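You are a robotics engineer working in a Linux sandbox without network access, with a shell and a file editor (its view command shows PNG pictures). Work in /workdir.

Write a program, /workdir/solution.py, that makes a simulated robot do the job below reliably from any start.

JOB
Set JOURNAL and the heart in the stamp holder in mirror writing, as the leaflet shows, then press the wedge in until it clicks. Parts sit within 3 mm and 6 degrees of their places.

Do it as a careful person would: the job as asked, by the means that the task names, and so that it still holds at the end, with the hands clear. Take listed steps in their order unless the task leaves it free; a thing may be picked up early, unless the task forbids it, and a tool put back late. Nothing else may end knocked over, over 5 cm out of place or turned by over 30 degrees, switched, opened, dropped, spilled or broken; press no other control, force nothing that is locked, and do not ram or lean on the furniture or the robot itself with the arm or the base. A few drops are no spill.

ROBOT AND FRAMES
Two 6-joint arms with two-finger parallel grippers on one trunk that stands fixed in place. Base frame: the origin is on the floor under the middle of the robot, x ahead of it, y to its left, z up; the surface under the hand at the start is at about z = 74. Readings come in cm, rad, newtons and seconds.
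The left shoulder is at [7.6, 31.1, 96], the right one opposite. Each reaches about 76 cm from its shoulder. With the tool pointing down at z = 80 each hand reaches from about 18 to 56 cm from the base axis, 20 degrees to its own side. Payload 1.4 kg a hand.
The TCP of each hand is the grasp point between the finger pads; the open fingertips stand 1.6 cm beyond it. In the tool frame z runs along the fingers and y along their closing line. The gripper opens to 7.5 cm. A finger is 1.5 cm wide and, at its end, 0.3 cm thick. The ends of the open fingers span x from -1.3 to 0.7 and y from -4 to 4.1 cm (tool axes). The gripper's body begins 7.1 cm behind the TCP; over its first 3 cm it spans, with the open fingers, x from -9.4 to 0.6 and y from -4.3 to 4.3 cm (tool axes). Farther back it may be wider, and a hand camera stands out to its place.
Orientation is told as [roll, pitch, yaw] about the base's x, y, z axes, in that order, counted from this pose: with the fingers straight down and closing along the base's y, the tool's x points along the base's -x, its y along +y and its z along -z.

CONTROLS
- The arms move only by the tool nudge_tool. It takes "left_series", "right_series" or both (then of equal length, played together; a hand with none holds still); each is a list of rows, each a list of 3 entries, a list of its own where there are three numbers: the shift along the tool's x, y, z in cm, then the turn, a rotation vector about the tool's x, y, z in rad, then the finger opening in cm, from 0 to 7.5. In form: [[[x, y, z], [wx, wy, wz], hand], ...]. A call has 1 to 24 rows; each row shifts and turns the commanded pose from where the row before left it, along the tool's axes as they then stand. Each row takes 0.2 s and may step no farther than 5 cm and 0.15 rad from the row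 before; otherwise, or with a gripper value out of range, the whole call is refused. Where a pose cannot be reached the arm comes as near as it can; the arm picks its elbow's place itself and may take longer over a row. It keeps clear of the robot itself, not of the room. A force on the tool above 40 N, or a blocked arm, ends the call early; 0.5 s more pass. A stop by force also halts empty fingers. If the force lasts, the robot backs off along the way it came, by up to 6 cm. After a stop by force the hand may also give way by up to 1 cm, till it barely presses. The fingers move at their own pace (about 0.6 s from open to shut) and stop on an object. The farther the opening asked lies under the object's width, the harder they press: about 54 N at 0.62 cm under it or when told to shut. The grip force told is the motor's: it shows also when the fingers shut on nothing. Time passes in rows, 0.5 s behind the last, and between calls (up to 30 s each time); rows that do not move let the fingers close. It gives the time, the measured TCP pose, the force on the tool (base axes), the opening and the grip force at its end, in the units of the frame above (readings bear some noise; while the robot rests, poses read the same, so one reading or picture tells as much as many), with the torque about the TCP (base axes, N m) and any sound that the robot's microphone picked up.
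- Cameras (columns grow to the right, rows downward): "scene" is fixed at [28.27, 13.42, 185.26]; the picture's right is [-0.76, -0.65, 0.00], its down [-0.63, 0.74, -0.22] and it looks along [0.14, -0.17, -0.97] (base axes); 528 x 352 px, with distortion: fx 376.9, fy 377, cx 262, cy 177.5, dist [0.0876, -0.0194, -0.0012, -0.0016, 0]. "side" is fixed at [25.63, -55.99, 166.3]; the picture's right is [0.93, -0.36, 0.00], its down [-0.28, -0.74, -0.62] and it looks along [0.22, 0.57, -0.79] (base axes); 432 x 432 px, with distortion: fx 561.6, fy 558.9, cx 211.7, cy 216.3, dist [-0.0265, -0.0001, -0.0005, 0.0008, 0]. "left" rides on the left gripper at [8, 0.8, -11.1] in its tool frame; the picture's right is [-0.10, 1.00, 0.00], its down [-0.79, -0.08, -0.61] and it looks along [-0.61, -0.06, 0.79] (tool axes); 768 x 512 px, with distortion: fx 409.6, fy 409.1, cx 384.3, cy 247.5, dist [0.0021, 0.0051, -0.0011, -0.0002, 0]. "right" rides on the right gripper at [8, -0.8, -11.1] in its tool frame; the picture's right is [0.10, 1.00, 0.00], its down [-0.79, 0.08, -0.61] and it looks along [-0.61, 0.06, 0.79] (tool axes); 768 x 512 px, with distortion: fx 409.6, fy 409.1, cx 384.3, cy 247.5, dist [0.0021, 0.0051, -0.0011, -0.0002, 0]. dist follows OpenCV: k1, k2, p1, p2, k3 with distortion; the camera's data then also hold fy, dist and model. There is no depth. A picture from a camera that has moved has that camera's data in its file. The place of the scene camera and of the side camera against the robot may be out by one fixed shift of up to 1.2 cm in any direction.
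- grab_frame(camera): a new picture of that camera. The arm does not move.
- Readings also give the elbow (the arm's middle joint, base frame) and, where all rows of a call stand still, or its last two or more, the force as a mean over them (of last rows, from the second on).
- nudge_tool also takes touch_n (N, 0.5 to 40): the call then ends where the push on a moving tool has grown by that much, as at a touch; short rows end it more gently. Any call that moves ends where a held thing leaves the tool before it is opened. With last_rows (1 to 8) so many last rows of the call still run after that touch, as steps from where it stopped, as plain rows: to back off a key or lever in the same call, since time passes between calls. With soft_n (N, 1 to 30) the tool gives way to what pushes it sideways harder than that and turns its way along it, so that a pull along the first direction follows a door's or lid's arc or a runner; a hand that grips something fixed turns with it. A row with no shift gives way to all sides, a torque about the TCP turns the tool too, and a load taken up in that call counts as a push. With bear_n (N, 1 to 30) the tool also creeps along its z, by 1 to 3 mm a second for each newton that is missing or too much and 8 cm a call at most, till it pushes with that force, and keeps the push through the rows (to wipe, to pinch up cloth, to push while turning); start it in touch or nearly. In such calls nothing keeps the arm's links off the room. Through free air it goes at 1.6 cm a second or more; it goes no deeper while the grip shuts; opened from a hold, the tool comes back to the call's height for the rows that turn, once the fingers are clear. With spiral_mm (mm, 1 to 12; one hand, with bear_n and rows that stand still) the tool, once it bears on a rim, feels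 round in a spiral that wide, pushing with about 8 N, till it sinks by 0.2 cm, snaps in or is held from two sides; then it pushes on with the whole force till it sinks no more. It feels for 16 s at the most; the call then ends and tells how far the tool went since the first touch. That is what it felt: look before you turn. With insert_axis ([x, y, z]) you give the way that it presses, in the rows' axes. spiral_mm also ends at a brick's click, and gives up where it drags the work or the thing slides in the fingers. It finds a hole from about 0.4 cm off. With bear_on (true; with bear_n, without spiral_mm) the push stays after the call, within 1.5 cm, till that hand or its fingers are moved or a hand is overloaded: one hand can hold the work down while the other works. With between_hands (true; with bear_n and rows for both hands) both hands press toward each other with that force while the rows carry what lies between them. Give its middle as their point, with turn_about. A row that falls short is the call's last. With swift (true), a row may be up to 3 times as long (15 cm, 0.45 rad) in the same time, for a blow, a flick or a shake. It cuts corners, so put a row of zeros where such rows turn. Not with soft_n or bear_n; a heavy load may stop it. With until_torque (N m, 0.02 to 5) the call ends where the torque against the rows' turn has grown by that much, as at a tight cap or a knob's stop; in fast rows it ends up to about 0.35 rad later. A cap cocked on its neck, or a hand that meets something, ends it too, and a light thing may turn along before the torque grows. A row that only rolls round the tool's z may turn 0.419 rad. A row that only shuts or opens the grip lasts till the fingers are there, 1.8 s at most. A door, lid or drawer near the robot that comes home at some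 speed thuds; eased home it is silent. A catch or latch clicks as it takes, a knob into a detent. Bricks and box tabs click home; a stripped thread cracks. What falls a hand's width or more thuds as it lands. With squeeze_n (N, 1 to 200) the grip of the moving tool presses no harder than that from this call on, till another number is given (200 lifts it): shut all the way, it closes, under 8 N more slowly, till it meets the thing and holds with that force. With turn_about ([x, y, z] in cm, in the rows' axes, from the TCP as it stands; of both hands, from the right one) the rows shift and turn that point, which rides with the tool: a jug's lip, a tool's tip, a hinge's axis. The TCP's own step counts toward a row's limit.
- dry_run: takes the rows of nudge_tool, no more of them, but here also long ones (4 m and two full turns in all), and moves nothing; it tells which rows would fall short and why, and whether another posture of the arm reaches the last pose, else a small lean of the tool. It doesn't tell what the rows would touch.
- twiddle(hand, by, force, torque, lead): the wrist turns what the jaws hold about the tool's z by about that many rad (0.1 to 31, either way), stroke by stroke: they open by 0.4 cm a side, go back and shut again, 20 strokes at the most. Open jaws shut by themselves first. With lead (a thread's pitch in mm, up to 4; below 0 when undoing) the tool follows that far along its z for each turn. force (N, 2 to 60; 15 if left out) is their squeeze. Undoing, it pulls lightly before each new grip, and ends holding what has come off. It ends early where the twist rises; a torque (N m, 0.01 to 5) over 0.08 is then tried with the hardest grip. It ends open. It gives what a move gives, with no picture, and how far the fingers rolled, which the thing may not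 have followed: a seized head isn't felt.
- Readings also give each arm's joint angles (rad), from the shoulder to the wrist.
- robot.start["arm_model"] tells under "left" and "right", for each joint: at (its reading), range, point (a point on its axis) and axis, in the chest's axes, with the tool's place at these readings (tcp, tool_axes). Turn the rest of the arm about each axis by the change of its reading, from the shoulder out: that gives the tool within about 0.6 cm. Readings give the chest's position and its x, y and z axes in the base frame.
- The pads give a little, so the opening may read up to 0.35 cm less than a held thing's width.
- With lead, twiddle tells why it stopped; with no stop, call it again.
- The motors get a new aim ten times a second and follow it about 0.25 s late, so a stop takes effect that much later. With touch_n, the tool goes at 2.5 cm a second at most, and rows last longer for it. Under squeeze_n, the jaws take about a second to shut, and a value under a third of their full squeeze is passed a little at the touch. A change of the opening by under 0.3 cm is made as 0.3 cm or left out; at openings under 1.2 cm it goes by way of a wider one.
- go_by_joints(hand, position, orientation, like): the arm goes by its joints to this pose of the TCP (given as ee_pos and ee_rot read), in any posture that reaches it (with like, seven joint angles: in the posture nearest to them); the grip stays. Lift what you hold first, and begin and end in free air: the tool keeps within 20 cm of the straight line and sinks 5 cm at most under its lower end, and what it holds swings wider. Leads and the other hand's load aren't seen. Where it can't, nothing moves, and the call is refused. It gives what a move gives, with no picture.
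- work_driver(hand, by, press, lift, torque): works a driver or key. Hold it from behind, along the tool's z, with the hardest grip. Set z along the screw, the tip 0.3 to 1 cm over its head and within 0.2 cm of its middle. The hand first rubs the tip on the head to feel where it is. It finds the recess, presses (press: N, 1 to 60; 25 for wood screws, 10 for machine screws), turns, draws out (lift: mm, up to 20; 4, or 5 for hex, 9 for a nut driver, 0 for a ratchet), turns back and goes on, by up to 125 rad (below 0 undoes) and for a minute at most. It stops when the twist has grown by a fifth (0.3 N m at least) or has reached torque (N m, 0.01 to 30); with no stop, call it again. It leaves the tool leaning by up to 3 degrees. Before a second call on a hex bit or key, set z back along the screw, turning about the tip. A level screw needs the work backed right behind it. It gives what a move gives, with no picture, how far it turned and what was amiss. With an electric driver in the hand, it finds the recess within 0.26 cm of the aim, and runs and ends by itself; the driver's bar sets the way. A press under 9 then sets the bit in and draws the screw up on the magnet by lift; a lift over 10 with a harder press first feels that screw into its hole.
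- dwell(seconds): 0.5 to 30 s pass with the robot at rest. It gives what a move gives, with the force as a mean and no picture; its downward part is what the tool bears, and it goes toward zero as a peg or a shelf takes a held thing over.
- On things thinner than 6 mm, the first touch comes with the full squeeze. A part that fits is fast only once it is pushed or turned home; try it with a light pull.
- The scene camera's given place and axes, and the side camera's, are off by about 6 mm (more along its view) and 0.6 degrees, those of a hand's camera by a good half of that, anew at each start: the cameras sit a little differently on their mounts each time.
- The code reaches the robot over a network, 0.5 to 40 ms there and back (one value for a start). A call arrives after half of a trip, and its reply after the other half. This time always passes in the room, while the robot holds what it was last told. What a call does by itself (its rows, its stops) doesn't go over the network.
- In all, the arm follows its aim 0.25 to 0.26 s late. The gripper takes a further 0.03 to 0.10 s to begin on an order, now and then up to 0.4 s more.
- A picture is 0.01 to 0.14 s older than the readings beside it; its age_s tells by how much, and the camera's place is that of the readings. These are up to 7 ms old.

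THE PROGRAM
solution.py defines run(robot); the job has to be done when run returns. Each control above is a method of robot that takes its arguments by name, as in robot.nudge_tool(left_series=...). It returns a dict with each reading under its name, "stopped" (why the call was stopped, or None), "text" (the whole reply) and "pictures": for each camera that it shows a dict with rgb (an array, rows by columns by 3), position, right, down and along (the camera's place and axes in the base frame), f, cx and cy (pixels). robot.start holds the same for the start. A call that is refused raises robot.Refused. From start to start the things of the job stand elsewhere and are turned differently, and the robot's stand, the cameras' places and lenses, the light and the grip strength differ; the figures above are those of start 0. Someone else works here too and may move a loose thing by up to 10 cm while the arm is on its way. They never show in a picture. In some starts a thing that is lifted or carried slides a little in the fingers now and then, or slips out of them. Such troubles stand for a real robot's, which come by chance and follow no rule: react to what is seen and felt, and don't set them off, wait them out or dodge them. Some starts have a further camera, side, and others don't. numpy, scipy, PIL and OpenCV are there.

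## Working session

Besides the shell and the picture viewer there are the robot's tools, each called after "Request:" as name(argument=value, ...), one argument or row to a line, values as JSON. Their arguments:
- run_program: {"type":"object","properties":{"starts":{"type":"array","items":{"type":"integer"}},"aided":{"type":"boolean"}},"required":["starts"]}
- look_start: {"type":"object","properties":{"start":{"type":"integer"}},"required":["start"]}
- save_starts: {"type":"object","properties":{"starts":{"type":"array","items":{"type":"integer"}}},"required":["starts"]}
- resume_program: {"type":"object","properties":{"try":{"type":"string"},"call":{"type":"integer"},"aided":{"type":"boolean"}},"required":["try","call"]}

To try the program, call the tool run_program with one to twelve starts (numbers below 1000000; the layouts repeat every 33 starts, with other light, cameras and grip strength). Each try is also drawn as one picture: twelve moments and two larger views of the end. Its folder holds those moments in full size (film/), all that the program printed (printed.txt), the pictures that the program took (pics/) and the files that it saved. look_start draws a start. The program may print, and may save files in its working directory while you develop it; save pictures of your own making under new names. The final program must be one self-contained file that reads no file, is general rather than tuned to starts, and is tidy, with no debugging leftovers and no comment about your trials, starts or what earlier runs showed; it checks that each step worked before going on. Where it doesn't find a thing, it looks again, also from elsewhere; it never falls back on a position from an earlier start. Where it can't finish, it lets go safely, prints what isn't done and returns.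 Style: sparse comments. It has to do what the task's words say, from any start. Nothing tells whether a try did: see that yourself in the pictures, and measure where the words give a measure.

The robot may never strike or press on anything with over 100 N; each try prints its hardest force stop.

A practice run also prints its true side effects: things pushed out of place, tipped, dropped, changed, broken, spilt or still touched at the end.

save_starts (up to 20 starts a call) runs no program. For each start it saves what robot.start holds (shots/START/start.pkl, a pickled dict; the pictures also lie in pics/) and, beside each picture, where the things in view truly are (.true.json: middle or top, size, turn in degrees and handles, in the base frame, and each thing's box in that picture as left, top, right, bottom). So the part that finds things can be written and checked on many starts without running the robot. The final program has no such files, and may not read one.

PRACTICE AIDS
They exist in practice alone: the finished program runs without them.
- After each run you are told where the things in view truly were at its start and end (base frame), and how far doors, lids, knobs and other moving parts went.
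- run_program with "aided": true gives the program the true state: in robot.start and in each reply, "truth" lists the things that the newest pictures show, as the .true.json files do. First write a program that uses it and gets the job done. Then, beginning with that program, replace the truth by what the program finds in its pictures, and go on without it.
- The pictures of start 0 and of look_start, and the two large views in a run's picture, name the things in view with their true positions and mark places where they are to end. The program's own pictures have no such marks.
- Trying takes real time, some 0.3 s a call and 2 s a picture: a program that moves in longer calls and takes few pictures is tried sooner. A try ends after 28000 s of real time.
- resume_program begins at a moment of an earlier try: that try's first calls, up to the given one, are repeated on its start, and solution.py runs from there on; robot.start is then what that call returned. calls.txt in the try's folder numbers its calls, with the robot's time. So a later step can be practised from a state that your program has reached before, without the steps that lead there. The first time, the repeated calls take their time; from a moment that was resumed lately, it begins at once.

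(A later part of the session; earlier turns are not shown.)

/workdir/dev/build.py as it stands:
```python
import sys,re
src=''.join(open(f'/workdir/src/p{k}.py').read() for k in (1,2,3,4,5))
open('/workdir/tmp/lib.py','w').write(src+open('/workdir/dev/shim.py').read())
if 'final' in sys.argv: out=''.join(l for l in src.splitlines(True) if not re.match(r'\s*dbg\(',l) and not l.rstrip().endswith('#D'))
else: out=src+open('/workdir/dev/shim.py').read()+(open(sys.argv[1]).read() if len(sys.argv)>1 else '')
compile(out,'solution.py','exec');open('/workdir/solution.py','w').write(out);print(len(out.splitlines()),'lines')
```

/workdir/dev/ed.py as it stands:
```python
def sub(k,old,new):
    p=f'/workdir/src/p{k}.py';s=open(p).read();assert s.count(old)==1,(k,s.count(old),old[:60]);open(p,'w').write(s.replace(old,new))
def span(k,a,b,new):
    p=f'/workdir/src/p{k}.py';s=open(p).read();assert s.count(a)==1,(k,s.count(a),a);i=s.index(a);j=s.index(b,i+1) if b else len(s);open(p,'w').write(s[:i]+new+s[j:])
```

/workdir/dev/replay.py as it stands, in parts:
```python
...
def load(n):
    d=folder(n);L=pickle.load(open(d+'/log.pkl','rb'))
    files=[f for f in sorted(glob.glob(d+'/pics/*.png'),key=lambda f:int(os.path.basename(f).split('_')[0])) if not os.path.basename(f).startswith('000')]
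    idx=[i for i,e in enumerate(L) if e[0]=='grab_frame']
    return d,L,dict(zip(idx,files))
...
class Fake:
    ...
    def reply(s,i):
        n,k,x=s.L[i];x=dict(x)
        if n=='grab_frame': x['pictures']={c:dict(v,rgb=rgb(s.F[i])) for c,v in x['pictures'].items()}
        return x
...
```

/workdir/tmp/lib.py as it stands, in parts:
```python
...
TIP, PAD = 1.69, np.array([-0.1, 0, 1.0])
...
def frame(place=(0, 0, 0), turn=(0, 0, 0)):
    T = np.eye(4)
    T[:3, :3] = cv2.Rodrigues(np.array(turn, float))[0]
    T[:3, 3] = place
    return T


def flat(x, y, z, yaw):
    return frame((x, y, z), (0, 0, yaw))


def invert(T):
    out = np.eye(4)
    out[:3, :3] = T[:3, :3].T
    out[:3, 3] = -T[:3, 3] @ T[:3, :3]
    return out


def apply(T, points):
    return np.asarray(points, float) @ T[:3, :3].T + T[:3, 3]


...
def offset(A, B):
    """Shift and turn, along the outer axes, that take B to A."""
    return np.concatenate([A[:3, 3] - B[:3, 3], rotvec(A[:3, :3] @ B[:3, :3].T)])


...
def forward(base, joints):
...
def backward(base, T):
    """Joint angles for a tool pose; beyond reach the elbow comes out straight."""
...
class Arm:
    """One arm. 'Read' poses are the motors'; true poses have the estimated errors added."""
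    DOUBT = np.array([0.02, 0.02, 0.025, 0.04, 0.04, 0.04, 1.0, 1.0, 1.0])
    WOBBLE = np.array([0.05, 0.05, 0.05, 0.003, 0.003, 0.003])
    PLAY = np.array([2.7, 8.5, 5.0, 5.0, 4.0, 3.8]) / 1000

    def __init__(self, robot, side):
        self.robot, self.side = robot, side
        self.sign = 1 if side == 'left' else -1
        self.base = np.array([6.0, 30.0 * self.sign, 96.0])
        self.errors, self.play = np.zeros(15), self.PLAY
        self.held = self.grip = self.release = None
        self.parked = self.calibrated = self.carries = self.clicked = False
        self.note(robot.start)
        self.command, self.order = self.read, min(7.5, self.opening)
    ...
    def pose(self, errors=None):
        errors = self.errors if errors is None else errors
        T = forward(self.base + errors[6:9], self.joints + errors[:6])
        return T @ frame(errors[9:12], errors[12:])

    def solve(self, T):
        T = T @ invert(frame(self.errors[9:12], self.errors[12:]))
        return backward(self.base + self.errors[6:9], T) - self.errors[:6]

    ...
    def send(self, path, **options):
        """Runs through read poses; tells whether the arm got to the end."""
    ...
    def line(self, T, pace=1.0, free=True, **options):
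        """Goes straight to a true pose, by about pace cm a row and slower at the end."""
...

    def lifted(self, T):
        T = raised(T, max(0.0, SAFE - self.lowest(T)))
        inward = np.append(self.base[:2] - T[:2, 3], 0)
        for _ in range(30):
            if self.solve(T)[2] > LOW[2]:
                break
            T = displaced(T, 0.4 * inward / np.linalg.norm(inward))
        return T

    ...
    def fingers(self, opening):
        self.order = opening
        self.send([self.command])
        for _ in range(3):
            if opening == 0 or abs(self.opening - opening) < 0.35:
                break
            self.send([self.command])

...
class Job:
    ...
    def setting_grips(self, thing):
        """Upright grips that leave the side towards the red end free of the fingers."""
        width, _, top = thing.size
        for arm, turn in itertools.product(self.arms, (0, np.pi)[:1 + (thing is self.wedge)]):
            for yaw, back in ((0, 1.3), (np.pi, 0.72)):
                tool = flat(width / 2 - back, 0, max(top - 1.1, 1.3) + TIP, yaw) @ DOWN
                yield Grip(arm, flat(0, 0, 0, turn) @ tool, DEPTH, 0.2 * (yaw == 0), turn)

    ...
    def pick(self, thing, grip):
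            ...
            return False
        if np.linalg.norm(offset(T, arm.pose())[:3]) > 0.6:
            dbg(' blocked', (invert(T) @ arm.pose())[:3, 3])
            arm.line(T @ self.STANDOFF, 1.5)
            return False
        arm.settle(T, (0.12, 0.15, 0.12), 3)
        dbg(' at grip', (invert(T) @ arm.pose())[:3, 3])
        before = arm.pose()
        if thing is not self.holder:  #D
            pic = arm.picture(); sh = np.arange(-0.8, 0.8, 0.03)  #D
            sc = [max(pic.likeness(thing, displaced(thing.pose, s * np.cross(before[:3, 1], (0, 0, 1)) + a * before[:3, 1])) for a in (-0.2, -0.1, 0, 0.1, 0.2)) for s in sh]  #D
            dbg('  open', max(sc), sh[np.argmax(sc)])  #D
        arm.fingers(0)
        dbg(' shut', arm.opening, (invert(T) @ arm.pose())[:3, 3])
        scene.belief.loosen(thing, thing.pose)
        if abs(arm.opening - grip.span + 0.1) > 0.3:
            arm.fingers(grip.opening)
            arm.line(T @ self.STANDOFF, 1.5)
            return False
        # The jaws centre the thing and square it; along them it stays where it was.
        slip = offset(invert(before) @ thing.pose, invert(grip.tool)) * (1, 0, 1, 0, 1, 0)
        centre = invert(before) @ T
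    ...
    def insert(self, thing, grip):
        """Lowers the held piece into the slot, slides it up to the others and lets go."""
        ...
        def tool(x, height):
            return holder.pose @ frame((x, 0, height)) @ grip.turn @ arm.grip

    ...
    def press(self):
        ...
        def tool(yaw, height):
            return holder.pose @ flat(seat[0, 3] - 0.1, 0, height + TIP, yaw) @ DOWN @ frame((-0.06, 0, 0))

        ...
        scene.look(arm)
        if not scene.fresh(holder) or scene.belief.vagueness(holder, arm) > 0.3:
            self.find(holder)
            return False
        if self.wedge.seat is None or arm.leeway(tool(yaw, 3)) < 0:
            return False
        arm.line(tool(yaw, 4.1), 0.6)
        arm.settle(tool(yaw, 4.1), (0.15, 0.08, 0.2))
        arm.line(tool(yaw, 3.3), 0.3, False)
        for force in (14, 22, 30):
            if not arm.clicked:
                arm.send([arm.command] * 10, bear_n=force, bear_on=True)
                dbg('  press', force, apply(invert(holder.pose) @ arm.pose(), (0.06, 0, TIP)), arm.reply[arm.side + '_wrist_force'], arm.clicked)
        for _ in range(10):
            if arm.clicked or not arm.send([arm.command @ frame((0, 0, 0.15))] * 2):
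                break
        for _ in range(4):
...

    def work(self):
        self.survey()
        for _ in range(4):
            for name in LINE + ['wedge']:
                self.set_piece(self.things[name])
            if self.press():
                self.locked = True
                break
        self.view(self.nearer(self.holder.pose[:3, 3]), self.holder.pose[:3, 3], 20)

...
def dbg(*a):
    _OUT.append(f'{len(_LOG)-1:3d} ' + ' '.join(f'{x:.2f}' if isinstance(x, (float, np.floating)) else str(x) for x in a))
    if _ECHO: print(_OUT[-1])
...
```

Request:
run_program(
  starts=[1,23,29,7],
)

```text
start 1: the program ran to its end; ended at 487 s after 367 calls; force stops 0; side effects: none; picture: runs/015_start1/film.png
truly, at the start (base frame, cm): stamp holder middle [49.2, 13.3, 75.0], turned 22.0 degrees; letter j block middle [54.2, 25.7, 75.6], turned -82.0 degrees; letter o block middle [48.3, 24.8, 75.6], turned -82.0 degrees; letter u block middle [39.3, -4.2, 75.6], turned -61.0 degrees; letter r block middle [44.6, -1.3, 75.6], turned -61.0 degrees; letter n block middle [47.4, 30.2, 75.6], turned -82.0 degrees; letter a block middle [52.6, 36.5, 75.6], turned -82.0 degrees; letter l block middle [46.6, 35.7, 75.6], turned -82.0 degrees; heart block middle [42.0, -9.0, 75.6], turned -61.0 degrees; locking wedge middle [44.7, -13.8, 75.5], turned -61.0 degrees; grey type tray middle [50.4, 30.7, 74.4], turned -82.0 degrees; letter e block middle [53.4, 31.1, 75.6], turned -82.0 degrees; letter t block middle [49.9, -10.9, 75.6], turned -61.0 degrees; white type tray middle [44.6, -7.5, 74.4], turned -61.0 degrees; letter s block middle [47.2, -6.1, 75.6], turned -61.0 degrees
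truly, at the end (base frame, cm): stamp holder middle [30.6, -3.9, 75.0], turned -88.0 degrees; letter j block middle [30.8, -10.3, 76.2], turned -88.0 degrees; letter o block middle [30.7, -8.8, 76.2], turned -89.0 degrees; letter u block middle [30.7, -7.1, 76.2], turned -89.0 degrees; letter r block middle [30.6, -5.5, 76.2], turned -89.0 degrees; letter n block middle [30.6, -3.9, 76.2], turned -89.0 degrees; letter a block middle [30.5, -2.2, 76.2], turned -89.0 degrees; letter l block middle [30.5, -0.7, 76.2], turned -89.0 degrees; heart block middle [30.4, 0.7, 76.2], turned -89.0 degrees; locking wedge middle [30.4, 2.4, 76.2], turned 92.0 degrees; grey type tray middle [50.4, 30.7, 74.4], turned -82.0 degrees; letter e block middle [53.4, 31.1, 75.6], turned -82.0 degrees
not done: press the wedge in
calls 368 real 383

start 23: the program ran to its end; ended at 428 s after 309 calls; force stops 0; side effects: none; picture: runs/015_start23/film.png
truly, at the start (base frame, cm): stamp holder middle [40.6, 0.0, 75.0], turned 21.0 degrees; letter j block middle [48.6, 19.5, 75.6], turned -78.0 degrees; letter o block middle [42.7, 18.3, 75.6], turned -78.0 degrees; letter u block middle [46.3, -22.3, 75.6], turned -77.0 degrees; letter r block middle [52.2, -20.9, 75.6], turned -77.0 degrees; letter n block middle [41.6, 23.7, 75.6], turned -78.0 degrees; letter a block middle [46.4, 30.3, 75.6], turned -78.0 degrees; letter l block middle [40.5, 29.1, 75.6], turned -78.0 degrees; heart block middle [47.6, -27.6, 75.6], turned -77.0 degrees; locking wedge middle [48.9, -33.0, 75.5], turned -77.0 degrees; grey type tray middle [44.5, 24.3, 74.4], turned -78.0 degrees; letter e block middle [47.5, 24.9, 75.6], turned -78.0 degrees; letter t block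 middle [54.7, -31.6, 75.6], turned -77.0 degrees; white type tray middle [50.5, -26.9, 74.4], turned -77.0 degrees; letter s block middle [53.4, -26.2, 75.6], turned -77.0 degrees
truly, at the end (base frame, cm): stamp holder middle [30.6, -1.4, 75.0], turned -89.0 degrees; letter j block middle [30.8, -7.8, 76.2], turned -89.0 degrees; letter o block middle [30.7, -6.3, 76.2], turned -89.0 degrees; letter u block middle [30.7, -4.6, 76.2], turned -89.0 degrees; letter r block middle [30.7, -3.0, 76.2], turned -89.0 degrees; letter n block middle [30.6, -1.4, 76.2], turned -89.0 degrees; letter a block middle [30.6, 0.3, 76.2], turned -89.0 degrees; letter l block middle [30.6, 1.8, 76.2], turned -89.0 degrees; heart block middle [30.5, 3.2, 76.2], turned -89.0 degrees; locking wedge middle [30.5, 4.9, 76.1], turned 91.0 degrees; grey type tray middle [44.5, 24.3, 74.4], turned -78.0 degrees; letter e block middle [47.5, 24.9, 75.6], turned -78.0 degrees; white type tray middle [50.5, -26.9, 74.4], turned -77.0 degrees; letter t block middle [54.7, -31.6, 75.6], turned -77.0 degrees; letter s block middle [53.4, -26.2, 75.6], turned -77.0 degrees
done
calls 310 real 318

start 29: the program ran to its end; ended at 486 s after 358 calls; force stops 0; side effects: none; picture: runs/015_start29/film.png
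truly, at the start (base frame, cm): stamp holder middle [48.0, 3.1, 75.0], turned -177.0 degrees; letter j block middle [45.0, 16.7, 75.6], turned -109.0 degrees; letter o block middle [39.4, 18.7, 75.6], turned -109.0 degrees; letter u block middle [41.5, -22.9, 75.6], turned -81.0 degrees; letter r block middle [47.4, -22.0, 75.6], turned -81.0 degrees; letter n block middle [41.2, 23.9, 75.6], turned -109.0 degrees; letter a block middle [48.7, 27.1, 75.6], turned -109.0 degrees; letter l block middle [43.0, 29.1, 75.6], turned -109.0 degrees; heart block middle [42.4, -28.4, 75.6], turned -81.0 degrees; locking wedge middle [43.3, -33.8, 75.5], turned -81.0 degrees; white type tray middle [45.4, -27.9, 74.4], turned -81.0 degrees; letter s block middle [48.3, -27.4, 75.6], turned -81.0 degrees; grey type tray middle [44.0, 22.9, 74.4], turned -109.0 degrees; letter e block middle [46.9, 21.9, 75.6], turned -109.0 degrees; letter t block middle [49.2, -32.8, 75.6], turned -81.0 degrees
truly, at the end (base frame, cm): stamp holder middle [28.7, -1.6, 75.0], turned -91.0 degrees; letter j block middle [28.5, -8.0, 76.2], turned -92.0 degrees; letter o block middle [28.5, -6.5, 76.2], turned -92.0 degrees; letter u block middle [28.6, -4.9, 76.2], turned -92.0 degrees; letter r block middle [28.6, -3.2, 76.2], turned -92.0 degrees; letter n block middle [28.6, -1.6, 76.2], turned -92.0 degrees; letter a block middle [28.7, 0.1, 76.2], turned -92.0 degrees; letter l block middle [28.7, 1.6, 76.2], turned -92.0 degrees; heart block middle [28.8, 3.0, 76.2], turned -92.0 degrees; locking wedge middle [28.8, 4.6, 76.1], turned 89.0 degrees; letter t block middle [49.2, -32.8, 75.6], turned -81.0 degrees; white type tray middle [45.4, -27.9, 74.4], turned -81.0 degrees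; letter s block middle [48.3, -27.4, 75.6], turned -81.0 degrees; grey type tray middle [44.0, 22.9, 74.4], turned -109.0 degrees; letter e block middle [46.9, 21.9, 75.6], turned -109.0 degrees
done
calls 359 real 377

start 7: the program ran to its end; ended at 506 s after 359 calls; force stops 0; side effects: none; picture: runs/015_start7/film.png
truly, at the start (base frame, cm): stamp holder middle [57.5, 2.4, 75.0], turned 104.0 degrees; letter j block middle [57.0, 22.4, 75.6], turned -95.0 degrees; letter o block middle [51.0, 23.0, 75.6], turned -95.0 degrees; letter u block middle [42.6, -20.5, 75.6], turned -93.0 degrees; letter r block middle [48.6, -20.7, 75.6], turned -93.0 degrees; letter n block middle [51.5, 28.5, 75.6], turned -95.0 degrees; letter a block middle [58.0, 33.4, 75.6], turned -95.0 degrees; letter l block middle [52.0, 33.9, 75.6], turned -95.0 degrees; heart block middle [42.4, -26.0, 75.6], turned -93.0 degrees; locking wedge middle [42.1, -31.5, 75.5], turned -93.0 degrees; white type tray middle [45.4, -26.1, 74.4], turned -93.0 degrees; letter s block middle [48.4, -26.2, 75.6], turned -93.0 degrees; letter t block middle [48.1, -31.7, 75.6], turned -93.0 degrees; grey type tray middle [54.5, 28.2, 74.4], turned -95.0 degrees; letter e block middle [57.5, 27.9, 75.6], turned -95.0 degrees
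truly, at the end (base frame, cm): stamp holder middle [28.8, -3.3, 75.0], turned -88.0 degrees; letter j block middle [29.1, -9.6, 76.2], turned -88.0 degrees; letter o block middle [29.0, -8.2, 76.2], turned -88.0 degrees; letter u block middle [29.0, -6.5, 76.2], turned -88.0 degrees; letter r block middle [28.9, -4.9, 76.2], turned -88.0 degrees; letter n block middle [28.8, -3.2, 76.2], turned -88.0 degrees; letter a block middle [28.8, -1.6, 76.2], turned -88.0 degrees; letter l block middle [28.7, -0.1, 76.2], turned -89.0 degrees; heart block middle [28.7, 1.4, 76.2], turned -89.0 degrees; locking wedge middle [28.6, 3.0, 76.2], turned 91.0 degrees; letter t block middle [48.1, -31.7, 75.6], turned -93.0 degrees; white type tray middle [45.4, -26.1, 74.4], turned -93.0 degrees; letter s block middle [48.4, -26.2, 75.6], turned -93.0 degrees; grey type tray middle [54.5, 28.2, 74.4], turned -95.0 degrees; letter e block middle [57.5, 27.9, 75.6], turned -95.0 degrees
not done: press the wedge in
calls 360 real 385
```

```bash
cd /workdir; for s in 1 23 29 7; do echo "== $s"; grep -E 'press|HEARD| up |STOP' runs/015_start$s/dbg.txt | cut -c1-150; grep -A3 ' open' runs/015_start$s/dbg.txt | grep -E 'open|like' | awk '{printf "%s %s | ", $2, $4}'; echo; done
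```

```text
== 1
284   press 14 [-5.85  0.1   3.32] [-0.9, 2.7, 13.1] False
285   press 22 [-5.68  0.05  3.15] [-3.0, 5.2, 21.8] False
286   press 30 [-5.58  0.06  3.04] [-2.7, 6.1, 29.4] False
299   up [-6.49 -0.26  7.96] [ 0.11 -0.   -5.55]
304   press 14 [-5.8   0.06  3.38] [-1.2, 1.8, 13.3] False
305   press 22 [-5.64  0.06  3.23] [-1.8, 4.5, 21.4] False
306   press 30 [-5.54  0.01  3.07] [-3.2, 5.5, 29.0] False
319   up [-6.59 -0.44  8.05] [-0.11  0.   -5.44]
324   press 14 [-6.09  0.15  3.41] [-1.6, 2.8, 13.3] False
325   press 22 [-5.8   0.15  3.27] [-2.4, 4.2, 20.5] False
326   press 30 [-5.7   0.1   3.09] [-2.5, 6.1, 28.7] False
339   up [-6.73 -0.49  8.1 ] [-0.16 -0.22 -5.37]
348   press 14 [-6.03  0.16  3.39] [-2.2, 2.6, 13.6] False
349   press 22 [-5.86  0.09  3.24] [-0.3, 3.4, 21.1] False
350   press 30 [-5.71  0.05  3.12] [-2.7, 6.3, 29.5] False
363   up [-6.48 -0.35  7.65] [ 0.    0.11 -5.85]
open -0.05 | like 0.04 | open 0.10 | like 0.22 | open -0.77 | open 0.31 | like 0.19 | open 0.34 | like 0.34 | open 0.22 | like 0.19 | open 0.07 | like 0.13 | open 0.07 | like 0.04 | open 0.25 | like 0.22 | open -0.11 | like -0.20 | 
== 23
283   press 14 [-6.16 -0.2   3.31] [-1.5, 2.3, 14.0] False
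284   press 22 [-5.91 -0.09  3.19] [-1.6, 3.1, 22.4] False
285   press 30 [-5.87 -0.14  3.02] [-2.3, 4.6, 29.4] False
297   up [-5.93 -0.19  4.51] [ 0.18  0.47 -4.99]
302   press 14 [-6.36 -0.07  3.34] [-2.6, 3.3, 13.6] False
303 HEARD ['heard: snap']
303   press 22 [-6.34 -0.1   3.08] [-1.3, 2.8, 21.4] True
305   up [-6.78 -0.83  6.71] [-0.39 -0.07 -4.27]
open 0.07 | like 0.10 | open 0.13 | like 0.19 | open 0.16 | like 0.16 | open 0.10 | like 0.19 | open 0.01 | like 0.04 | open -0.02 | like -0.05 | open 0.01 | like 0.01 | open 0.10 | like 0.16 | open -0.11 | like -0.11 | 
== 29
293   press 14 [-6.12 -0.08  3.46] [-1.3, 2.3, 14.4] False
294   press 22 [-5.83 -0.12  3.35] [-1.2, 2.5, 21.0] False
295   press 30 [-5.7  -0.13  3.29] [-0.8, 2.9, 29.6] False
308   up [-6.38 -0.12  8.45] [-0.08 -0.06 -5.09]
313   press 14 [-6.16  0.13  3.49] [-0.9, 2.2, 14.4] False
314   press 22 [-5.98  0.07  3.38] [-2.0, 3.9, 21.4] False
315   press 30 [-5.86  0.    3.25] [-1.6, 4.6, 29.3] False
327   up [-6.69 -0.33  4.37] [-0.13 -0.24 -5.14]
332   press 14 [-6.09  0.13  3.5 ] [-0.6, 2.4, 13.4] False
333   press 22 [-5.76  0.13  3.4 ] [-0.7, 2.5, 21.2] False
334   press 30 [-5.58  0.11  3.35] [-1.4, 5.0, 29.6] False
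346   up [-6.24  0.04  4.43] [ 0.16  0.09 -5.08]
351   press 14 [-6.27 -0.19  3.54] [-1.1, 2.5, 14.4] False
352 HEARD ['heard: snap']
352   press 22 [-6.33 -0.23  3.35] [-0.5, 2.9, 21.6] True
354   up [-6.29 -0.26  7.37] [-0.2   0.02 -3.66]
open 0.16 | like 0.28 | open 0.13 | like 0.22 | open 0.07 | like 0.10 | open 0.04 | like 0.07 | open -0.05 | like -0.02 | open 0.01 | like 0.01 | open 0.07 | like 0.07 | open 0.04 | like 0.16 | open -0.02 | like -0.02 | 
== 7
278   press 14 [-6.16 -0.16  3.38] [-0.5, 2.4, 14.1] False
279   press 22 [-5.89 -0.16  3.19] [-1.4, 3.5, 21.3] False
280   press 30 [-5.72 -0.19  3.14] [-3.0, 5.0, 28.9] False
293   up [-6.47 -0.16  8.27] [-0.05 -0.05 -5.22]
299   press 14 [-6.15 -0.06  3.37] [-0.6, 3.4, 13.6] False
300   press 22 [-5.73 -0.05  3.26] [-2.6, 4.7, 22.0] False
301   press 30 [-5.67 -0.01  3.16] [-1.6, 5.5, 29.1] False
314   up [-6.43 -0.14  8.38] [ 0.02 -0.08 -5.08]
320   press 14 [-6.15 -0.02  3.41] [1.0, 0.5, 14.0] False
321   press 22 [-5.76 -0.04  3.25] [-1.1, 3.8, 21.8] False
322   press 30 [-5.68  0.01  3.16] [-1.6, 5.9, 29.5] False
335   up [-6.47 -0.17  8.26] [-0.1  -0.01 -5.18]
340   press 14 [-6.19  0.04  3.48] [-1.4, 3.7, 13.5] False
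341   press 22 [-5.96 -0.04  3.3 ] [0.4, 1.9, 22.3] False
342   press 30 [-5.8   0.    3.22] [-2.1, 5.0, 29.3] False
355   up [-6.53 -0.17  8.13] [-0.01 -0.11 -5.28]
open 0.01 | like 0.01 | open 0.01 | like 0.07 | open 0.13 | like 0.13 | open 0.10 | like 0.10 | open 0.16 | like 0.22 | open 0.13 | like 0.19 | open 0.19 | like 0.22 | open 0.13 | like 0.19 | open 0.10 | like 0.13 | open 0.10 | like 0.25 | open -0.05 | like -0.02 | 
```

```bash
cd /workdir; cat > tmp/k.py <<'EOF'
import sys; sys.path[:0]=['/workdir/dev']
from sn import *
d,L,F=load('013'); S=pickle.load(open(d+'/snap.pkl','rb'))[246]; a=S['arms'][0]
cmd=a['command']; base=a['base']; R=[]
class R_: pass
for i in range(247,267):
    n,k,x=L[i]
    for row in k['left_series']: cmd=cmd@lib.frame(row[0],row[1])
    s,sh,_,e,w,sd,r=x['left_joint angles']; q=np.array([-s,sh,e,w,sd-np.pi/2,-r])
    T=lib.forward(base,q); J=np.array([lib.offset(lib.forward(base,q+1e-4*e),T)/1e-4 for e in np.eye(6)]).T; J[:3]/=100
    tau=J.T@np.r_[x['left_wrist_force'],x['left_moment']]
    dq=q-lib.backward(base,cmd); R.append((tau,dq)); print(i,tau.round(2),(dq*1000).round(0))
tau,dq=map(np.array,zip(*R))
for j in range(6): print(j,np.polyfit(dq[:,j],tau[:,j],1))
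EOF
python tmp/k.py
```

```text
247 [-0.23 -0.22 -0.33 -0.14 -0.15 -0.08] [-0. -6. -4.  3.  5.  0.]
248 [0.1  0.04 0.29 0.24 0.05 0.05] [ 2. -2. -7. 11.  5.  4.]
249 [-0.12 -0.24  0.04  0.17 -0.1   0.02] [  1.  -1. -11.   9.   5.   3.]
250 [-0.18 -0.6  -0.46 -0.06 -0.04  0.02] [  1.  -2. -12.  11.   5.   3.]
251 [ 0.14 -0.7  -0.48  0.01  0.06  0.03] [  1.  -9. -15.  20.   5.   3.]
252 [-0.03 -1.52 -0.59  0.41 -0.11  0.07] [ -1. -16. -18.  28.   3.   3.]
253 [-0.28 -1.92 -0.88  0.36 -0.3  -0.01] [ -0. -23. -21.  36.  -2.   5.]
254 [-0.32 -2.58 -1.33  0.33 -0.35 -0.  ] [  2. -31. -21.  45.  -5.   6.]
255 [ 0.18 -2.54 -1.3   0.36 -0.15 -0.05] [  1. -36. -24.  56.  -7.   6.]
256 [ 0.39 -3.38 -1.41  0.74 -0.13  0.07] [  1. -44. -26.  64.  -7.   6.]
257 [-0.31 -3.59 -1.41  0.86 -0.5  -0.  ] [  1. -50. -30.  72. -10.   6.]
258 [-0.01 -3.87 -1.8   0.69 -0.39  0.03] [  0. -57. -30.  78. -14.   6.]
259 [-0.12 -5.3  -2.96  0.51 -0.61 -0.06] [  3. -63. -30.  81. -21.   6.]
260 [ 0.52 -5.58 -2.7   0.86 -0.37  0.05] [  5. -71. -32.  87. -26.   8.]
261 [ 0.35 -5.61 -1.71  1.72 -0.44  0.12] [  4. -79. -34.  97. -29.  10.]
262 [ 0.27 -5.59 -2.27  1.21 -0.45  0.07] [  6. -81. -42. 112. -34.  11.]
263 [ 0.61 -6.85 -3.22  1.1  -0.42  0.03] [  9. -89. -44. 121. -36.  11.]
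264 [ 0.6  -7.29 -3.33  1.24 -0.46  0.06] [  9. -96. -47. 130. -40.  11.]
265 [ 0.42 -7.56 -3.53  1.22 -0.57  0.03] [  10. -103.  -48.  139.  -43.   11.]
266 [ 0.66 -7.98 -3.49  1.5  -0.55  0.1 ] [  10. -111.  -49.  147.  -47.   11.]
0 [71.67 -0.11]
1 [72.56 -0.12]
2 [83.09  0.63]
3 [10.47 -0.04]
4 [ 9.54 -0.16]
5 [ 7.87 -0.03]
```

```bash
cd /workdir; cat > tmp/e.py <<'EOF'
import sys,re; sys.path.insert(0,'dev')
from ed import *
span(5,"        if thing is not self.holder:  #D","        arm.fingers(0)\n","")
sub(5,"((0, 1.3), (np.pi, 0.72))","((0, 1.2), (np.pi, 0.8))")
sub(3,"""    PLAY = np.array([2.7, 8.5, 5.0, 5.0, 4.0, 3.8]) / 1000
""","""    PLAY = np.array([2.7, 8.5, 5.0, 5.0, 4.0, 3.8]) / 1000
    STIFFNESS = np.array([80, 80, 80, 10, 10, 10]) * 100.0
""")
sub(3,"    def lifted(self, T):",'''    def bear(self, T, forces):
        """Presses straight down with the fingertips at a true pose, with each force in turn."""
        joints = self.solve(T)
        heights = [apply(forward(self.base, joints + 1e-3 * e), (0, 0, TIP))[2] for e in np.eye(7, 6)]
        levers = (np.array(heights[:6]) - heights[6]) / 1e-3
        return self.send([forward(self.base, joints - force * levers / self.STIFFNESS) for force in forces])

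    def lifted(self, T):''')
span(5,"        arm.line(tool(yaw, 3.3), 0.3, False)","    def work(self):",'''        arm.line(tool(yaw, 3.35), 0.3, False)
        for force in range(12, 41, 4):
            if not arm.bear(tool(yaw, 3.2), np.arange(2 if force == 12 else force - 2, force + 1, 2)):
                break
            dbg('  press', force, apply(invert(holder.pose) @ arm.pose(), (0.06, 0, TIP)), arm.reply[arm.side + '_wrist_force'], arm.clicked)
            if arm.clicked:
                arm.bear(tool(yaw, 3.2), np.linspace(force, 0, 6))
                break
        arm.line(tool(yaw, 6.0), 0.7)
        return arm.clicked

''')
sub(5,"flat(seat[0, 3] - 0.1, 0, height + TIP, yaw)","flat(seat[0, 3] - 0.2, 0, height + TIP, yaw)")
EOF
python tmp/e.py; python dev/build.py
```

```text
1585 lines
```

Request:
run_program(
  starts=[0,24,25,2,14,15,6,19],
)

```text
start 0: the program ran to its end; ended at 454 s after 328 calls; force stops 0; side effects: none; picture: runs/016_start0/film.png
truly, at the start (base frame, cm): stamp holder middle [67.7, 3.2, 75.0], turned -88.0 degrees; letter j block middle [57.5, 17.7, 75.6], turned -53.0 degrees; letter o block middle [52.7, 14.1, 75.6], turned -53.0 degrees; letter u block middle [45.1, -17.8, 75.6], turned -56.0 degrees; letter r block middle [50.1, -14.4, 75.6], turned -56.0 degrees; letter n block middle [49.4, 18.5, 75.6], turned -53.0 degrees; letter a block middle [50.8, 26.5, 75.6], turned -53.0 degrees; letter l block middle [46.1, 22.9, 75.6], turned -53.0 degrees; heart block middle [48.2, -22.3, 75.6], turned -56.0 degrees; locking wedge middle [51.2, -26.9, 75.5], turned -56.0 degrees; white type tray middle [50.6, -20.7, 74.4], turned -56.0 degrees; letter t block middle [56.2, -23.5, 75.6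], turned -56.0 degrees; letter s block middle [53.1, -19.0, 75.6], turned -56.0 degrees; letter e block middle [54.2, 22.1, 75.6], turned -53.0 degrees; grey type tray middle [51.8, 20.3, 74.4], turned -53.0 degrees
truly, at the end (base frame, cm): stamp holder middle [28.2, -1.2, 75.0], turned -91.0 degrees; letter j block middle [28.0, -7.6, 76.2], turned -91.0 degrees; letter o block middle [28.1, -6.1, 76.2], turned -91.0 degrees; letter u block middle [28.1, -4.4, 76.2], turned -91.0 degrees; letter r block middle [28.1, -2.8, 76.2], turned -91.0 degrees; letter n block middle [28.2, -1.2, 76.2], turned -91.0 degrees; letter a block middle [28.2, 0.5, 76.2], turned -91.0 degrees; letter l block middle [28.2, 2.1, 76.2], turned -91.0 degrees; heart block middle [28.2, 3.6, 76.2], turned -91.0 degrees; locking wedge middle [28.3, 5.1, 76.1], turned 87.0 degrees; letter e block middle [54.2, 22.1, 75.6], turned -53.0 degrees; grey type tray middle [51.8, 20.3, 74.4], turned -53.0 degrees; white type tray middle [50.6, -20.7, 74.4], turned -56.0 degrees; letter t block middle [56.2, -23.5, 75.6], turned -56.0 degrees; letter s block middle [53.1, -19.0, 75.6], turned -56.0 degrees
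done
calls 329 real 299

start 24: the program ran to its end; ended at 518 s after 374 calls; force stops 0; side effects: none; picture: runs/016_start24/film.png
truly, at the start (base frame, cm): stamp holder middle [68.2, -3.9, 75.0], turned -98.0 degrees; letter j block middle [55.8, 9.2, 75.6], turned -102.0 degrees; letter o block middle [49.9, 10.4, 75.6], turned -102.0 degrees; letter u block middle [57.9, -22.3, 75.6], turned -117.0 degrees; letter r block middle [63.3, -25.0, 75.6], turned -117.0 degrees; letter n block middle [51.0, 15.8, 75.6], turned -102.0 degrees; letter a block middle [58.0, 19.9, 75.6], turned -102.0 degrees; letter l block middle [52.1, 21.1, 75.6], turned -102.0 degrees; heart block middle [55.5, -27.3, 75.6], turned -117.0 degrees; locking wedge middle [53.0, -32.2, 75.5], turned -117.0 degrees; letter t block middle [58.4, -34.9, 75.6], turned -117.0 degrees
truly, at the end (base frame, cm): stamp holder middle [29.6, -0.9, 75.0], turned -89.0 degrees; letter j block middle [29.7, -7.2, 76.2], turned -89.0 degrees; letter o block middle [29.7, -5.8, 76.2], turned -89.0 degrees; letter u block middle [29.7, -4.1, 76.2], turned -89.0 degrees; letter r block middle [29.6, -2.5, 76.2], turned -89.0 degrees; letter n block middle [29.6, -0.9, 76.2], turned -89.0 degrees; letter a block middle [29.6, 0.8, 76.2], turned -89.0 degrees; letter l block middle [29.5, 2.3, 76.2], turned -89.0 degrees; heart block middle [29.5, 4.2, 76.2], turned -89.0 degrees; locking wedge middle [36.9, 9.7, 75.1], turned 135.0 degrees; letter t block middle [58.4, -34.9, 75.6], turned -117.0 degrees; white type tray middle [58.1, -28.6, 74.4], turned -117.0 degrees; letter s block middle [60.8, -29.9, 75.6], turned -117.0 degrees
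stopped: the wedge does not go into the slot
not done: set the wedge, press the wedge in
calls 375 real 354

start 25: the program ran to its end; ended at 451 s after 305 calls; force stops 0; side effects: none; picture: runs/016_start25/film.png
truly, at the start (base frame, cm): stamp holder middle [68.8, -27.1, 75.0], turned 75.0 degrees; letter j block middle [48.7, 6.7, 75.6], turned -63.0 degrees; letter o block middle [43.4, 3.9, 75.6], turned -63.0 degrees; letter u block middle [38.4, -20.6, 75.6], turned -58.0 degrees; letter r block middle [43.5, -17.5, 75.6], turned -58.0 degrees; letter n block middle [40.9, 8.8, 75.6], turned -63.0 degrees; letter a block middle [43.7, 16.5, 75.6], turned -63.0 degrees; letter l block middle [38.4, 13.7, 75.6], turned -63.0 degrees; heart block middle [41.3, -25.3, 75.6], turned -58.0 degrees; locking wedge middle [44.2, -30.0, 75.5], turned -58.0 degrees; white type tray middle [43.8, -23.8, 74.4], turned -58.0 degrees; letter s block middle [46.4, -22.2, 75.6], turned -58.0 degrees; letter t block middle [49.3, -26.9, 75.6], turned -58.0 degrees; letter e block middle [46.2, 11.6, 75.6], turned -63.0 degrees; grey type tray middle [43.5, 10.2, 74.4], turned -63.0 degrees
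truly, at the end (base frame, cm): stamp holder middle [28.4, -1.1, 75.0], turned -150.0 degrees; letter j block middle [22.9, -4.3, 76.2], turned -150.0 degrees; letter o block middle [24.1, -3.5, 76.2], turned -150.0 degrees; letter u block middle [25.6, -2.7, 76.2], turned -150.0 degrees; letter r block middle [27.0, -1.9, 76.2], turned -150.0 degrees; letter n block middle [28.4, -1.1, 76.2], turned -150.0 degrees; letter a block middle [29.8, -0.3, 76.2], turned -150.0 degrees; letter l block middle [31.1, 0.5, 76.2], turned -150.0 degrees; heart block middle [32.5, 1.3, 76.2], turned -150.0 degrees; locking wedge middle [33.8, 2.0, 76.1], turned 30.0 degrees; white type tray middle [43.8, -23.8, 74.4], turned -58.0 degrees; letter t block middle [49.3, -26.9, 75.6], turned -58.0 degrees; letter s block middle [46.4, -22.2, 75.6], turned -58.0 degrees
done
calls 306 real 298

start 2: the program ran to its end; ended at 264 s after 183 calls; force stops 0; side effects: none; picture: runs/016_start2/film.png
truly, at the start (base frame, cm): stamp holder middle [55.2, -7.9, 75.0], turned -91.0 degrees; letter j block middle [41.8, 19.5, 75.6], turned -127.0 degrees; letter o block middle [37.1, 23.2, 75.6], turned -127.0 degrees; letter u block middle [40.7, -15.8, 75.6], turned -103.0 degrees; letter r block middle [46.6, -17.1, 75.6], turned -103.0 degrees; letter n block middle [40.4, 27.6, 75.6], turned -127.0 degrees; letter a block middle [48.5, 28.3, 75.6], turned -127.0 degrees; letter l block middle [43.7, 31.9, 75.6], turned -127.0 degrees; heart block middle [39.5, -21.1, 75.6], turned -103.0 degrees; locking wedge middle [38.3, -26.5, 75.5], turned -103.0 degrees; letter e block middle [45.2, 23.9, 75.6], turned -127.0 degrees; grey type tray middle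 [42.8, 25.7, 74.4], turned -127.0 degrees; white type tray middle [42.5, -21.8, 74.4], turned -103.0 degrees; letter s block middle [45.4, -22.4, 75.6], turned -103.0 degrees; letter t block middle [44.2, -27.8, 75.6], turned -103.0 degrees
truly, at the end (base frame, cm): stamp holder middle [28.0, -2.1, 75.0], turned -91.0 degrees; letter j block middle [27.9, -8.5, 76.2], turned -92.0 degrees; letter o block middle [27.9, -7.0, 76.2], turned -92.0 degrees; letter u block middle [28.0, -5.3, 76.2], turned -92.0 degrees; letter r block middle [28.0, -3.7, 76.2], turned -92.0 degrees; letter n block middle [28.0, -2.0, 76.2], turned -92.0 degrees; letter a block middle [48.5, 28.3, 75.6], turned -127.0 degrees; letter l block middle [43.7, 31.9, 75.6], turned -127.0 degrees; heart block middle [39.5, -21.1, 75.6], turned -103.0 degrees; locking wedge middle [38.3, -26.5, 75.5], turned -103.0 degrees; letter t block middle [44.2, -27.8, 75.6], turned -103.0 degrees; grey type tray middle [42.8, 25.7, 74.4], turned -127.0 degrees; white type tray middle [42.5, -21.8, 74.4], turned -103.0 degrees; letter e block middle [45.2, 23.9, 75.6], turned -127.0 degrees; letter s block middle [45.4, -22.4, 75.6], turned -103.0 degrees
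stopped: cannot get hold of the N
not done: set the N, set the A, set the L, set the heart, set the wedge, press the wedge in
calls 184 real 169

start 14: the program ran to its end; ended at 74 s after 40 calls; force stops 0; side effects: none; picture: runs/016_start14/film.png
truly, at the start (base frame, cm): stamp holder middle [42.0, 14.6, 75.0], turned 64.0 degrees; letter j block middle [66.0, 9.5, 75.6], turned -74.0 degrees; letter o block middle [60.2, 7.8, 75.6], turned -74.0 degrees; letter u block middle [41.0, -18.4, 75.6], turned -72.0 degrees; letter r block middle [46.7, -16.6, 75.6], turned -72.0 degrees; letter n block middle [58.6, 13.1, 75.6], turned -74.0 degrees; letter a block middle [62.8, 20.1, 75.6], turned -74.0 degrees; letter l block middle [57.1, 18.4, 75.6], turned -74.0 degrees; heart block middle [42.6, -23.6, 75.6], turned -72.0 degrees; locking wedge middle [44.3, -28.9, 75.5], turned -72.0 degrees; white type tray middle [45.5, -22.7, 74.4], turned -72.0 degrees; letter s block middle [48.4, -21.8, 75.6], turned -72.0 degrees; letter t block middle [50.0, -27.0, 75.6], turned -72.0 degrees
truly, at the end (base frame, cm): stamp holder middle [28.7, -0.3, 75.0], turned -90.0 degrees; letter j block middle [66.0, 9.5, 75.6], turned -74.0 degrees; letter o block middle [60.2, 7.8, 75.6], turned -74.0 degrees; letter u block middle [41.0, -18.4, 75.6], turned -72.0 degrees; letter r block middle [46.7, -16.6, 75.6], turned -72.0 degrees; letter n block middle [58.6, 13.1, 75.6], turned -74.0 degrees; letter a block middle [62.8, 20.1, 75.6], turned -74.0 degrees; letter l block middle [57.1, 18.4, 75.6], turned -74.0 degrees; heart block middle [42.6, -23.6, 75.6], turned -72.0 degrees; locking wedge middle [44.3, -28.9, 75.5],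 turned -72.0 degrees; letter t block middle [50.0, -27.0, 75.6], turned -72.0 degrees; white type tray middle [45.5, -22.7, 74.4], turned -72.0 degrees; letter s block middle [48.4, -21.8, 75.6], turned -72.0 degrees
stopped: cannot get hold of the J
not done: set the J, set the O, set the U, set the R, set the N, set the A, set the L, set the heart, set the wedge, press the wedge in
calls 41 real 43

start 15: the program ran to its end; ended at 672 s after 480 calls; force stops 0; side effects: none; picture: runs/016_start15/film.png
truly, at the start (base frame, cm): stamp holder middle [44.9, -4.8, 75.0], turned 108.0 degrees; letter j block middle [63.7, 9.0, 75.6], turned -91.0 degrees; letter o block middle [57.7, 9.1, 75.6], turned -91.0 degrees; letter u block middle [43.2, -23.8, 75.6], turned -72.0 degrees; letter r block middle [49.0, -22.0, 75.6], turned -72.0 degrees; letter n block middle [57.8, 14.6, 75.6], turned -91.0 degrees; letter a block middle [63.9, 20.0, 75.6], turned -91.0 degrees; letter l block middle [57.9, 20.1, 75.6], turned -91.0 degrees; heart block middle [44.9, -29.1, 75.6], turned -72.0 degrees; locking wedge middle [46.6, -34.3, 75.5], turned -72.0 degrees; white type tray middle [47.8, -28.1, 74.4], turned -72.0 degrees; letter s block middle [50.6, -27.2, 75.6], turned -72.0 degrees; letter t block middle [52.3, -32.5, 75.6], turned -72.0 degrees
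truly, at the end (base frame, cm): stamp holder middle [29.1, -2.1, 75.0], turned -87.0 degrees; letter j block middle [29.4, -8.4, 76.2], turned -87.0 degrees; letter o block middle [29.3, -7.0, 76.2], turned -87.0 degrees; letter u block middle [29.2, -5.3, 76.2], turned -87.0 degrees; letter r block middle [29.2, -3.7, 76.2], turned -87.0 degrees; letter n block middle [29.1, -2.1, 76.2], turned -87.0 degrees; letter a block middle [29.0, -0.4, 76.2], turned -87.0 degrees; letter l block middle [28.9, 1.1, 76.2], turned -87.0 degrees; heart block middle [28.9, 2.5, 76.2], turned -87.0 degrees; locking wedge middle [28.8, 4.2, 76.1], turned 93.0 degrees; white type tray middle [47.8, -28.1, 74.4], turned -72.0 degrees; letter t block middle [52.3, -32.5, 75.6], turned -72.0 degrees; letter s block middle [50.6, -27.2, 75.6], turned -72.0 degrees
done
calls 481 real 451

start 6: the program ran to its end; ended at 408 s after 301 calls; force stops 0; side effects: none; picture: runs/016_start6/film.png
truly, at the start (base frame, cm): stamp holder middle [62.4, -7.7, 75.0], turned 57.0 degrees; letter j block middle [49.2, 7.1, 75.6], turned -101.0 degrees; letter o block middle [43.3, 8.3, 75.6], turned -101.0 degrees; letter u block middle [57.2, -26.5, 75.6], turned -83.0 degrees; letter r block middle [63.1, -25.7, 75.6], turned -83.0 degrees; letter n block middle [44.4, 13.7, 75.6], turned -101.0 degrees; letter a block middle [51.4, 17.9, 75.6], turned -101.0 degrees; letter l block middle [45.5, 19.1, 75.6], turned -101.0 degrees; heart block middle [57.9, -32.0, 75.6], turned -83.0 degrees; locking wedge middle [58.6, -37.4, 75.5], turned -83.0 degrees; grey type tray middle [47.3, 13.1, 74.4], turned -101.0 degrees; letter e block middle [50.3, 12.5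, 75.6], turned -101.0 degrees
truly, at the end (base frame, cm): stamp holder middle [28.7, -1.8, 75.0], turned -91.0 degrees; letter j block middle [28.7, -8.1, 76.2], turned -90.0 degrees; letter o block middle [28.7, -6.6, 76.2], turned -90.0 degrees; letter u block middle [28.7, -4.9, 76.2], turned -90.0 degrees; letter r block middle [28.7, -3.3, 76.2], turned -90.0 degrees; letter n block middle [28.8, -1.7, 76.2], turned -90.0 degrees; letter a block middle [28.8, 0.0, 76.2], turned -90.0 degrees; letter l block middle [28.8, 1.5, 76.2], turned -90.0 degrees; heart block middle [28.8, 2.9, 76.2], turned -90.0 degrees; locking wedge middle [28.8, 4.4, 76.1], turned -91.0 degrees; white type tray middle [60.9, -31.6, 74.4], turned -83.0 degrees; letter t block middle [64.6, -36.6, 75.6], turned -83.0 degrees
done
calls 302 real 288

start 19: the program ran to its end; ended at 440 s after 330 calls; force stops 0; side effects: none; picture: runs/016_start19/film.png
truly, at the start (base frame, cm): stamp holder middle [55.6, -2.4, 75.0], turned -167.0 degrees; letter j block middle [52.9, 14.0, 75.6], turned -68.0 degrees; letter o block middle [47.3, 11.8, 75.6], turned -68.0 degrees; letter u block middle [55.9, -18.2, 75.6], turned -97.0 degrees; letter r block middle [61.8, -18.9, 75.6], turned -97.0 degrees; letter n block middle [45.3, 16.9, 75.6], turned -68.0 degrees; letter a block middle [48.8, 24.2, 75.6], turned -68.0 degrees; letter l block middle [43.3, 22.0, 75.6], turned -68.0 degrees; heart block middle [55.2, -23.6, 75.6], turned -97.0 degrees; locking wedge middle [54.6, -29.1, 75.5], turned -97.0 degrees; letter e block middle [50.9, 19.1, 75.6], turned -68.0 degrees; grey type tray middle [48.1, 18.0, 74.4], turned -68.0 degrees; letter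 t block middle [60.6, -29.8, 75.6], turned -97.0 degrees; white type tray middle [58.2, -24.0, 74.4], turned -97.0 degrees
truly, at the end (base frame, cm): stamp holder middle [28.9, -1.4, 75.0], turned -92.0 degrees; letter j block middle [28.7, -7.8, 76.2], turned -92.0 degrees; letter o block middle [28.8, -6.3, 76.2], turned -92.0 degrees; letter u block middle [28.8, -4.7, 76.2], turned -92.0 degrees; letter r block middle [28.9, -3.0, 76.2], turned -92.0 degrees; letter n block middle [28.9, -1.4, 76.2], turned -92.0 degrees; letter a block middle [29.0, 0.2, 76.2], turned -92.0 degrees; letter l block middle [29.0, 1.7, 76.2], turned -92.0 degrees; heart block middle [29.1, 3.5, 76.2], turned -92.0 degrees; locking wedge middle [54.6, -29.1, 75.5], turned -97.0 degrees; grey type tray middle [48.1, 18.0, 74.4], turned -68.0 degrees; letter e block middle [50.9, 19.1, 75.6], turned -68.0 degrees; letter t block middle [60.5, -29.8, 75.6], turned -97.0 degrees; white type tray middle [58.2, -24.0, 74.4], turned -97.0 degrees
stopped: cannot set the wedge
not done: set the wedge, press the wedge in
calls 331 real 300
```

```bash
cd /workdir; f(){ grep -v -e ends -e rough -e like runs/016_start$1/dbg.txt | awk -v a=$2 -v b=$3 '$1>=a && $1<=b' | sed 's/ w \[.*//' | cut -c1-130; }; echo == 2; f 2 165 184; echo == 24; f 24 285 335; echo == 19; f 19 275 300; grep -h -E 'press|HEARD' runs/016_*/dbg.txt | cut -c1-90
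```

```text
== 2
166   hand N 0.66 35 [ 0.13 -0.01  0.03  0.    0.03 -0.  ]
166  look right ho0.8 J@6.36,0.03
166 INSERT N [3.79 0.19 4.74] 0.05
168   lower 2.75 [-0.14  0.14  0.05] [0.6, -0.2, 1.4]
169   hand N 0.69 32 [-0.14 -0.02 -0.04 -0.   -0.06  0.  ]
169  look right ho0.7 U@2.92,-0.01 R@1.22,0.00
169   hover [-0.17  0.17  2.84]
174   lower 1.65 [-0.16  0.06  0.19] [0.2, 0.9, 0.0]
175   lower 1.23 [-0.02  0.03  0.09] [0.0, 0.7, 1.7]
178   slid [0.14 0.01 1.25] [-3.5, -3.6, 0.7]
182  look right ho0.7 U@3.33,-0.02 R@1.67,0.01 N@-0.05,0.04
== 24
285  look right he0.8 S0.9 we0.9 
288  at grip [-0.    0.06  0.07]
289  shut 1.42 [ 0.1  -0.01  0.17]
290   hand heart 0.97 30 [-0.08 -0.02  0.02  0.    0.01 -0.  ]
290  look right we0.8 
290 PUT heart [ 39. -12.  74.] -1.57
292   hand heart 0.90 30 [-0.01 -0.    0.01  0.   -0.   -0.  ]
292  look right we0.9 
297  look right he0.9 we0.9 
297 PICK heart right [ 39.1  -12.05  74.  ] -1.56 tilt 0.00 span 1.80 at [-0.04  0.    3.09]
299  look right ho0.8 he0.9 J@6.35,-0.01 O@4.90,-0.02
301  at grip [0.01 0.13 0.08]
302  shut 1.68 [0.   0.13 0.1 ]
303   hand heart 0.86 35 [-0.07  0.   -0.    0.    0.02  0.  ]
303  look right ho0.9 
305   hand heart 0.86 35 [ 0.01 -0.   -0.02  0.   -0.   -0.  ]
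305  look right ho0.9 J@6.39,0.02 O@4.89,0.02
305 INSERT heart [ 3.64 -0.34  4.68] 0.04
308   lower 2.75 [0.11 0.02 0.11] [-0.4, -0.2, 0.6]
309   hand heart 0.54 37 [ 0.04 -0.03 -0.02 -0.    0.01 -0.  ]
309  look right ho0.8 N@-0.12,0.04 A@-1.96,0.03
309   hover [0.1  0.01 2.85]
311   lower 1.65 [ 0.08 -0.02  0.05] [-0.9, 0.6, 1.0]
312   lower 1.10 [ 0.15 -0.06  0.06] [0.5, 0.1, 1.8]
315   slid [ 0.02 -0.04  1.17] [-3.5, -4.4, 1.7]
319  look right ho0.6 A@-1.64,0.03 L@-3.16,-0.02 heart@-4.67,0.00
319 PICK wedge right [ 52.88 -32.16  74.41] 1.11 tilt 0.00 span 1.80 at [ 0.1  -0.    2.99]
321  look right ho1.0 T0.8 we0.9 
326  at grip [0.12 0.23 0.12]
327  shut 1.68 [0.09 0.24 0.13]
328   hand wedge 0.63 35 [-0.13 -0.   -0.01 -0.    0.04  0.  ]
328  look right T0.9 
330   hand wedge 0.46 35 [-0.01 -0.   -0.02 -0.   -0.01  0.  ]
330  look right ho0.7 J@6.40,0.04 O@4.89,-0.01
330 INSERT wedge [ 2.96 -0.19  4.79] 0.04
333   lower 2.75 [ 0.04  0.01 -0.07] [0.5, -0.4, 0.7]
334   hand wedge 0.53 36 [-0.06 -0.01  0.1  -0.   -0.    0.  ]
334  look right ho0.5 A@-1.81,0.03 L@-3.30,-0.02
334   hover [0.02 0.02 2.56]
== 19
276   lower 2.75 [ 0.11  0.04 -0.05] [-1.3, -2.0, 0.9]
277   hand heart 0.91 32 [-0.02  0.    0.04 -0.    0.    0.  ]
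277  look right ho0.8 N@-0.07,-0.00 A@-1.78,0.08
277   hover [ 0.1  -0.1   2.57]
280   lower 1.65 [-0.14 -0.03  0.01] [1.2, -0.7, 2.4]
281   lower 1.10 [-0.07  0.06  0.14] [-1.3, -2.4, 1.2]
284   slid [-0.17  0.08  1.27] [0.6, 0.3, 2.3]
288  look right ho0.7 E0.7 A@-1.59,0.05 L@-3.11,-0.00 heart@-4.85,0.01
288 PICK wedge right [ 54.06 -29.01  74.37] 1.47 tilt 0.00 span 1.80 at [-0.1   0.    2.99]
291  look right T0.8 
291 find wedge [ 54.06 -28.99]
293  look right T0.7 S0.7 we0.7 
293 PICK wedge right [ 54.05 -28.97  74.37] 1.47 tilt 0.00 span 1.80 at [-0.1   0.    2.99]
295  look right T0.8 
295 find wedge [ 54.05 -28.97]
297  look right T0.7 S0.7 we0.7 
297 PICK wedge right [ 54.04 -28.97  74.37] 1.47 tilt 0.00 span 1.80 at [-0.1   0.    2.99]
299  look right T0.8 
299 find wedge [ 54.04 -28.97]
318   press 12 [-6.6   0.07  3.42] [-0.1, 0.0, 11.6] False
319   press 16 [-6.64  0.07  3.36] [-4.0, 2.2, 16.6] False
320   press 20 [-6.57  0.06  3.35] [-0.8, 0.8, 19.0] False
321   press 24 [-6.65 -0.02  3.23] [1.3, 0.7, 25.6] False
322 HEARD ['heard: snap']
322   press 28 [-6.62 -0.07  3.09] [1.5, -1.0, 26.4] True
473   press 12 [-6.48 -0.02  3.44] [0.6, -1.2, 12.9] False
474 HEARD ['heard: snap']
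474   press 16 [-6.48  0.07  3.33] [-0.8, -1.1, 16.2] True
296   press 12 [-6.42  0.08  3.48] [3.7, -3.8, 13.8] False
297   press 16 [-6.36  0.07  3.44] [0.5, -0.1, 17.0] False
298   press 20 [-6.44  0.08  3.39] [0.5, -1.6, 20.1] False
299 HEARD ['heard: snap']
299   press 24 [-6.37  0.14  3.29] [0.8, -0.8, 24.4] True
295 HEARD ['heard: snap']
295   press 12 [-6.5   0.09  3.4 ] [-1.1, 1.0, 13.1] True
```

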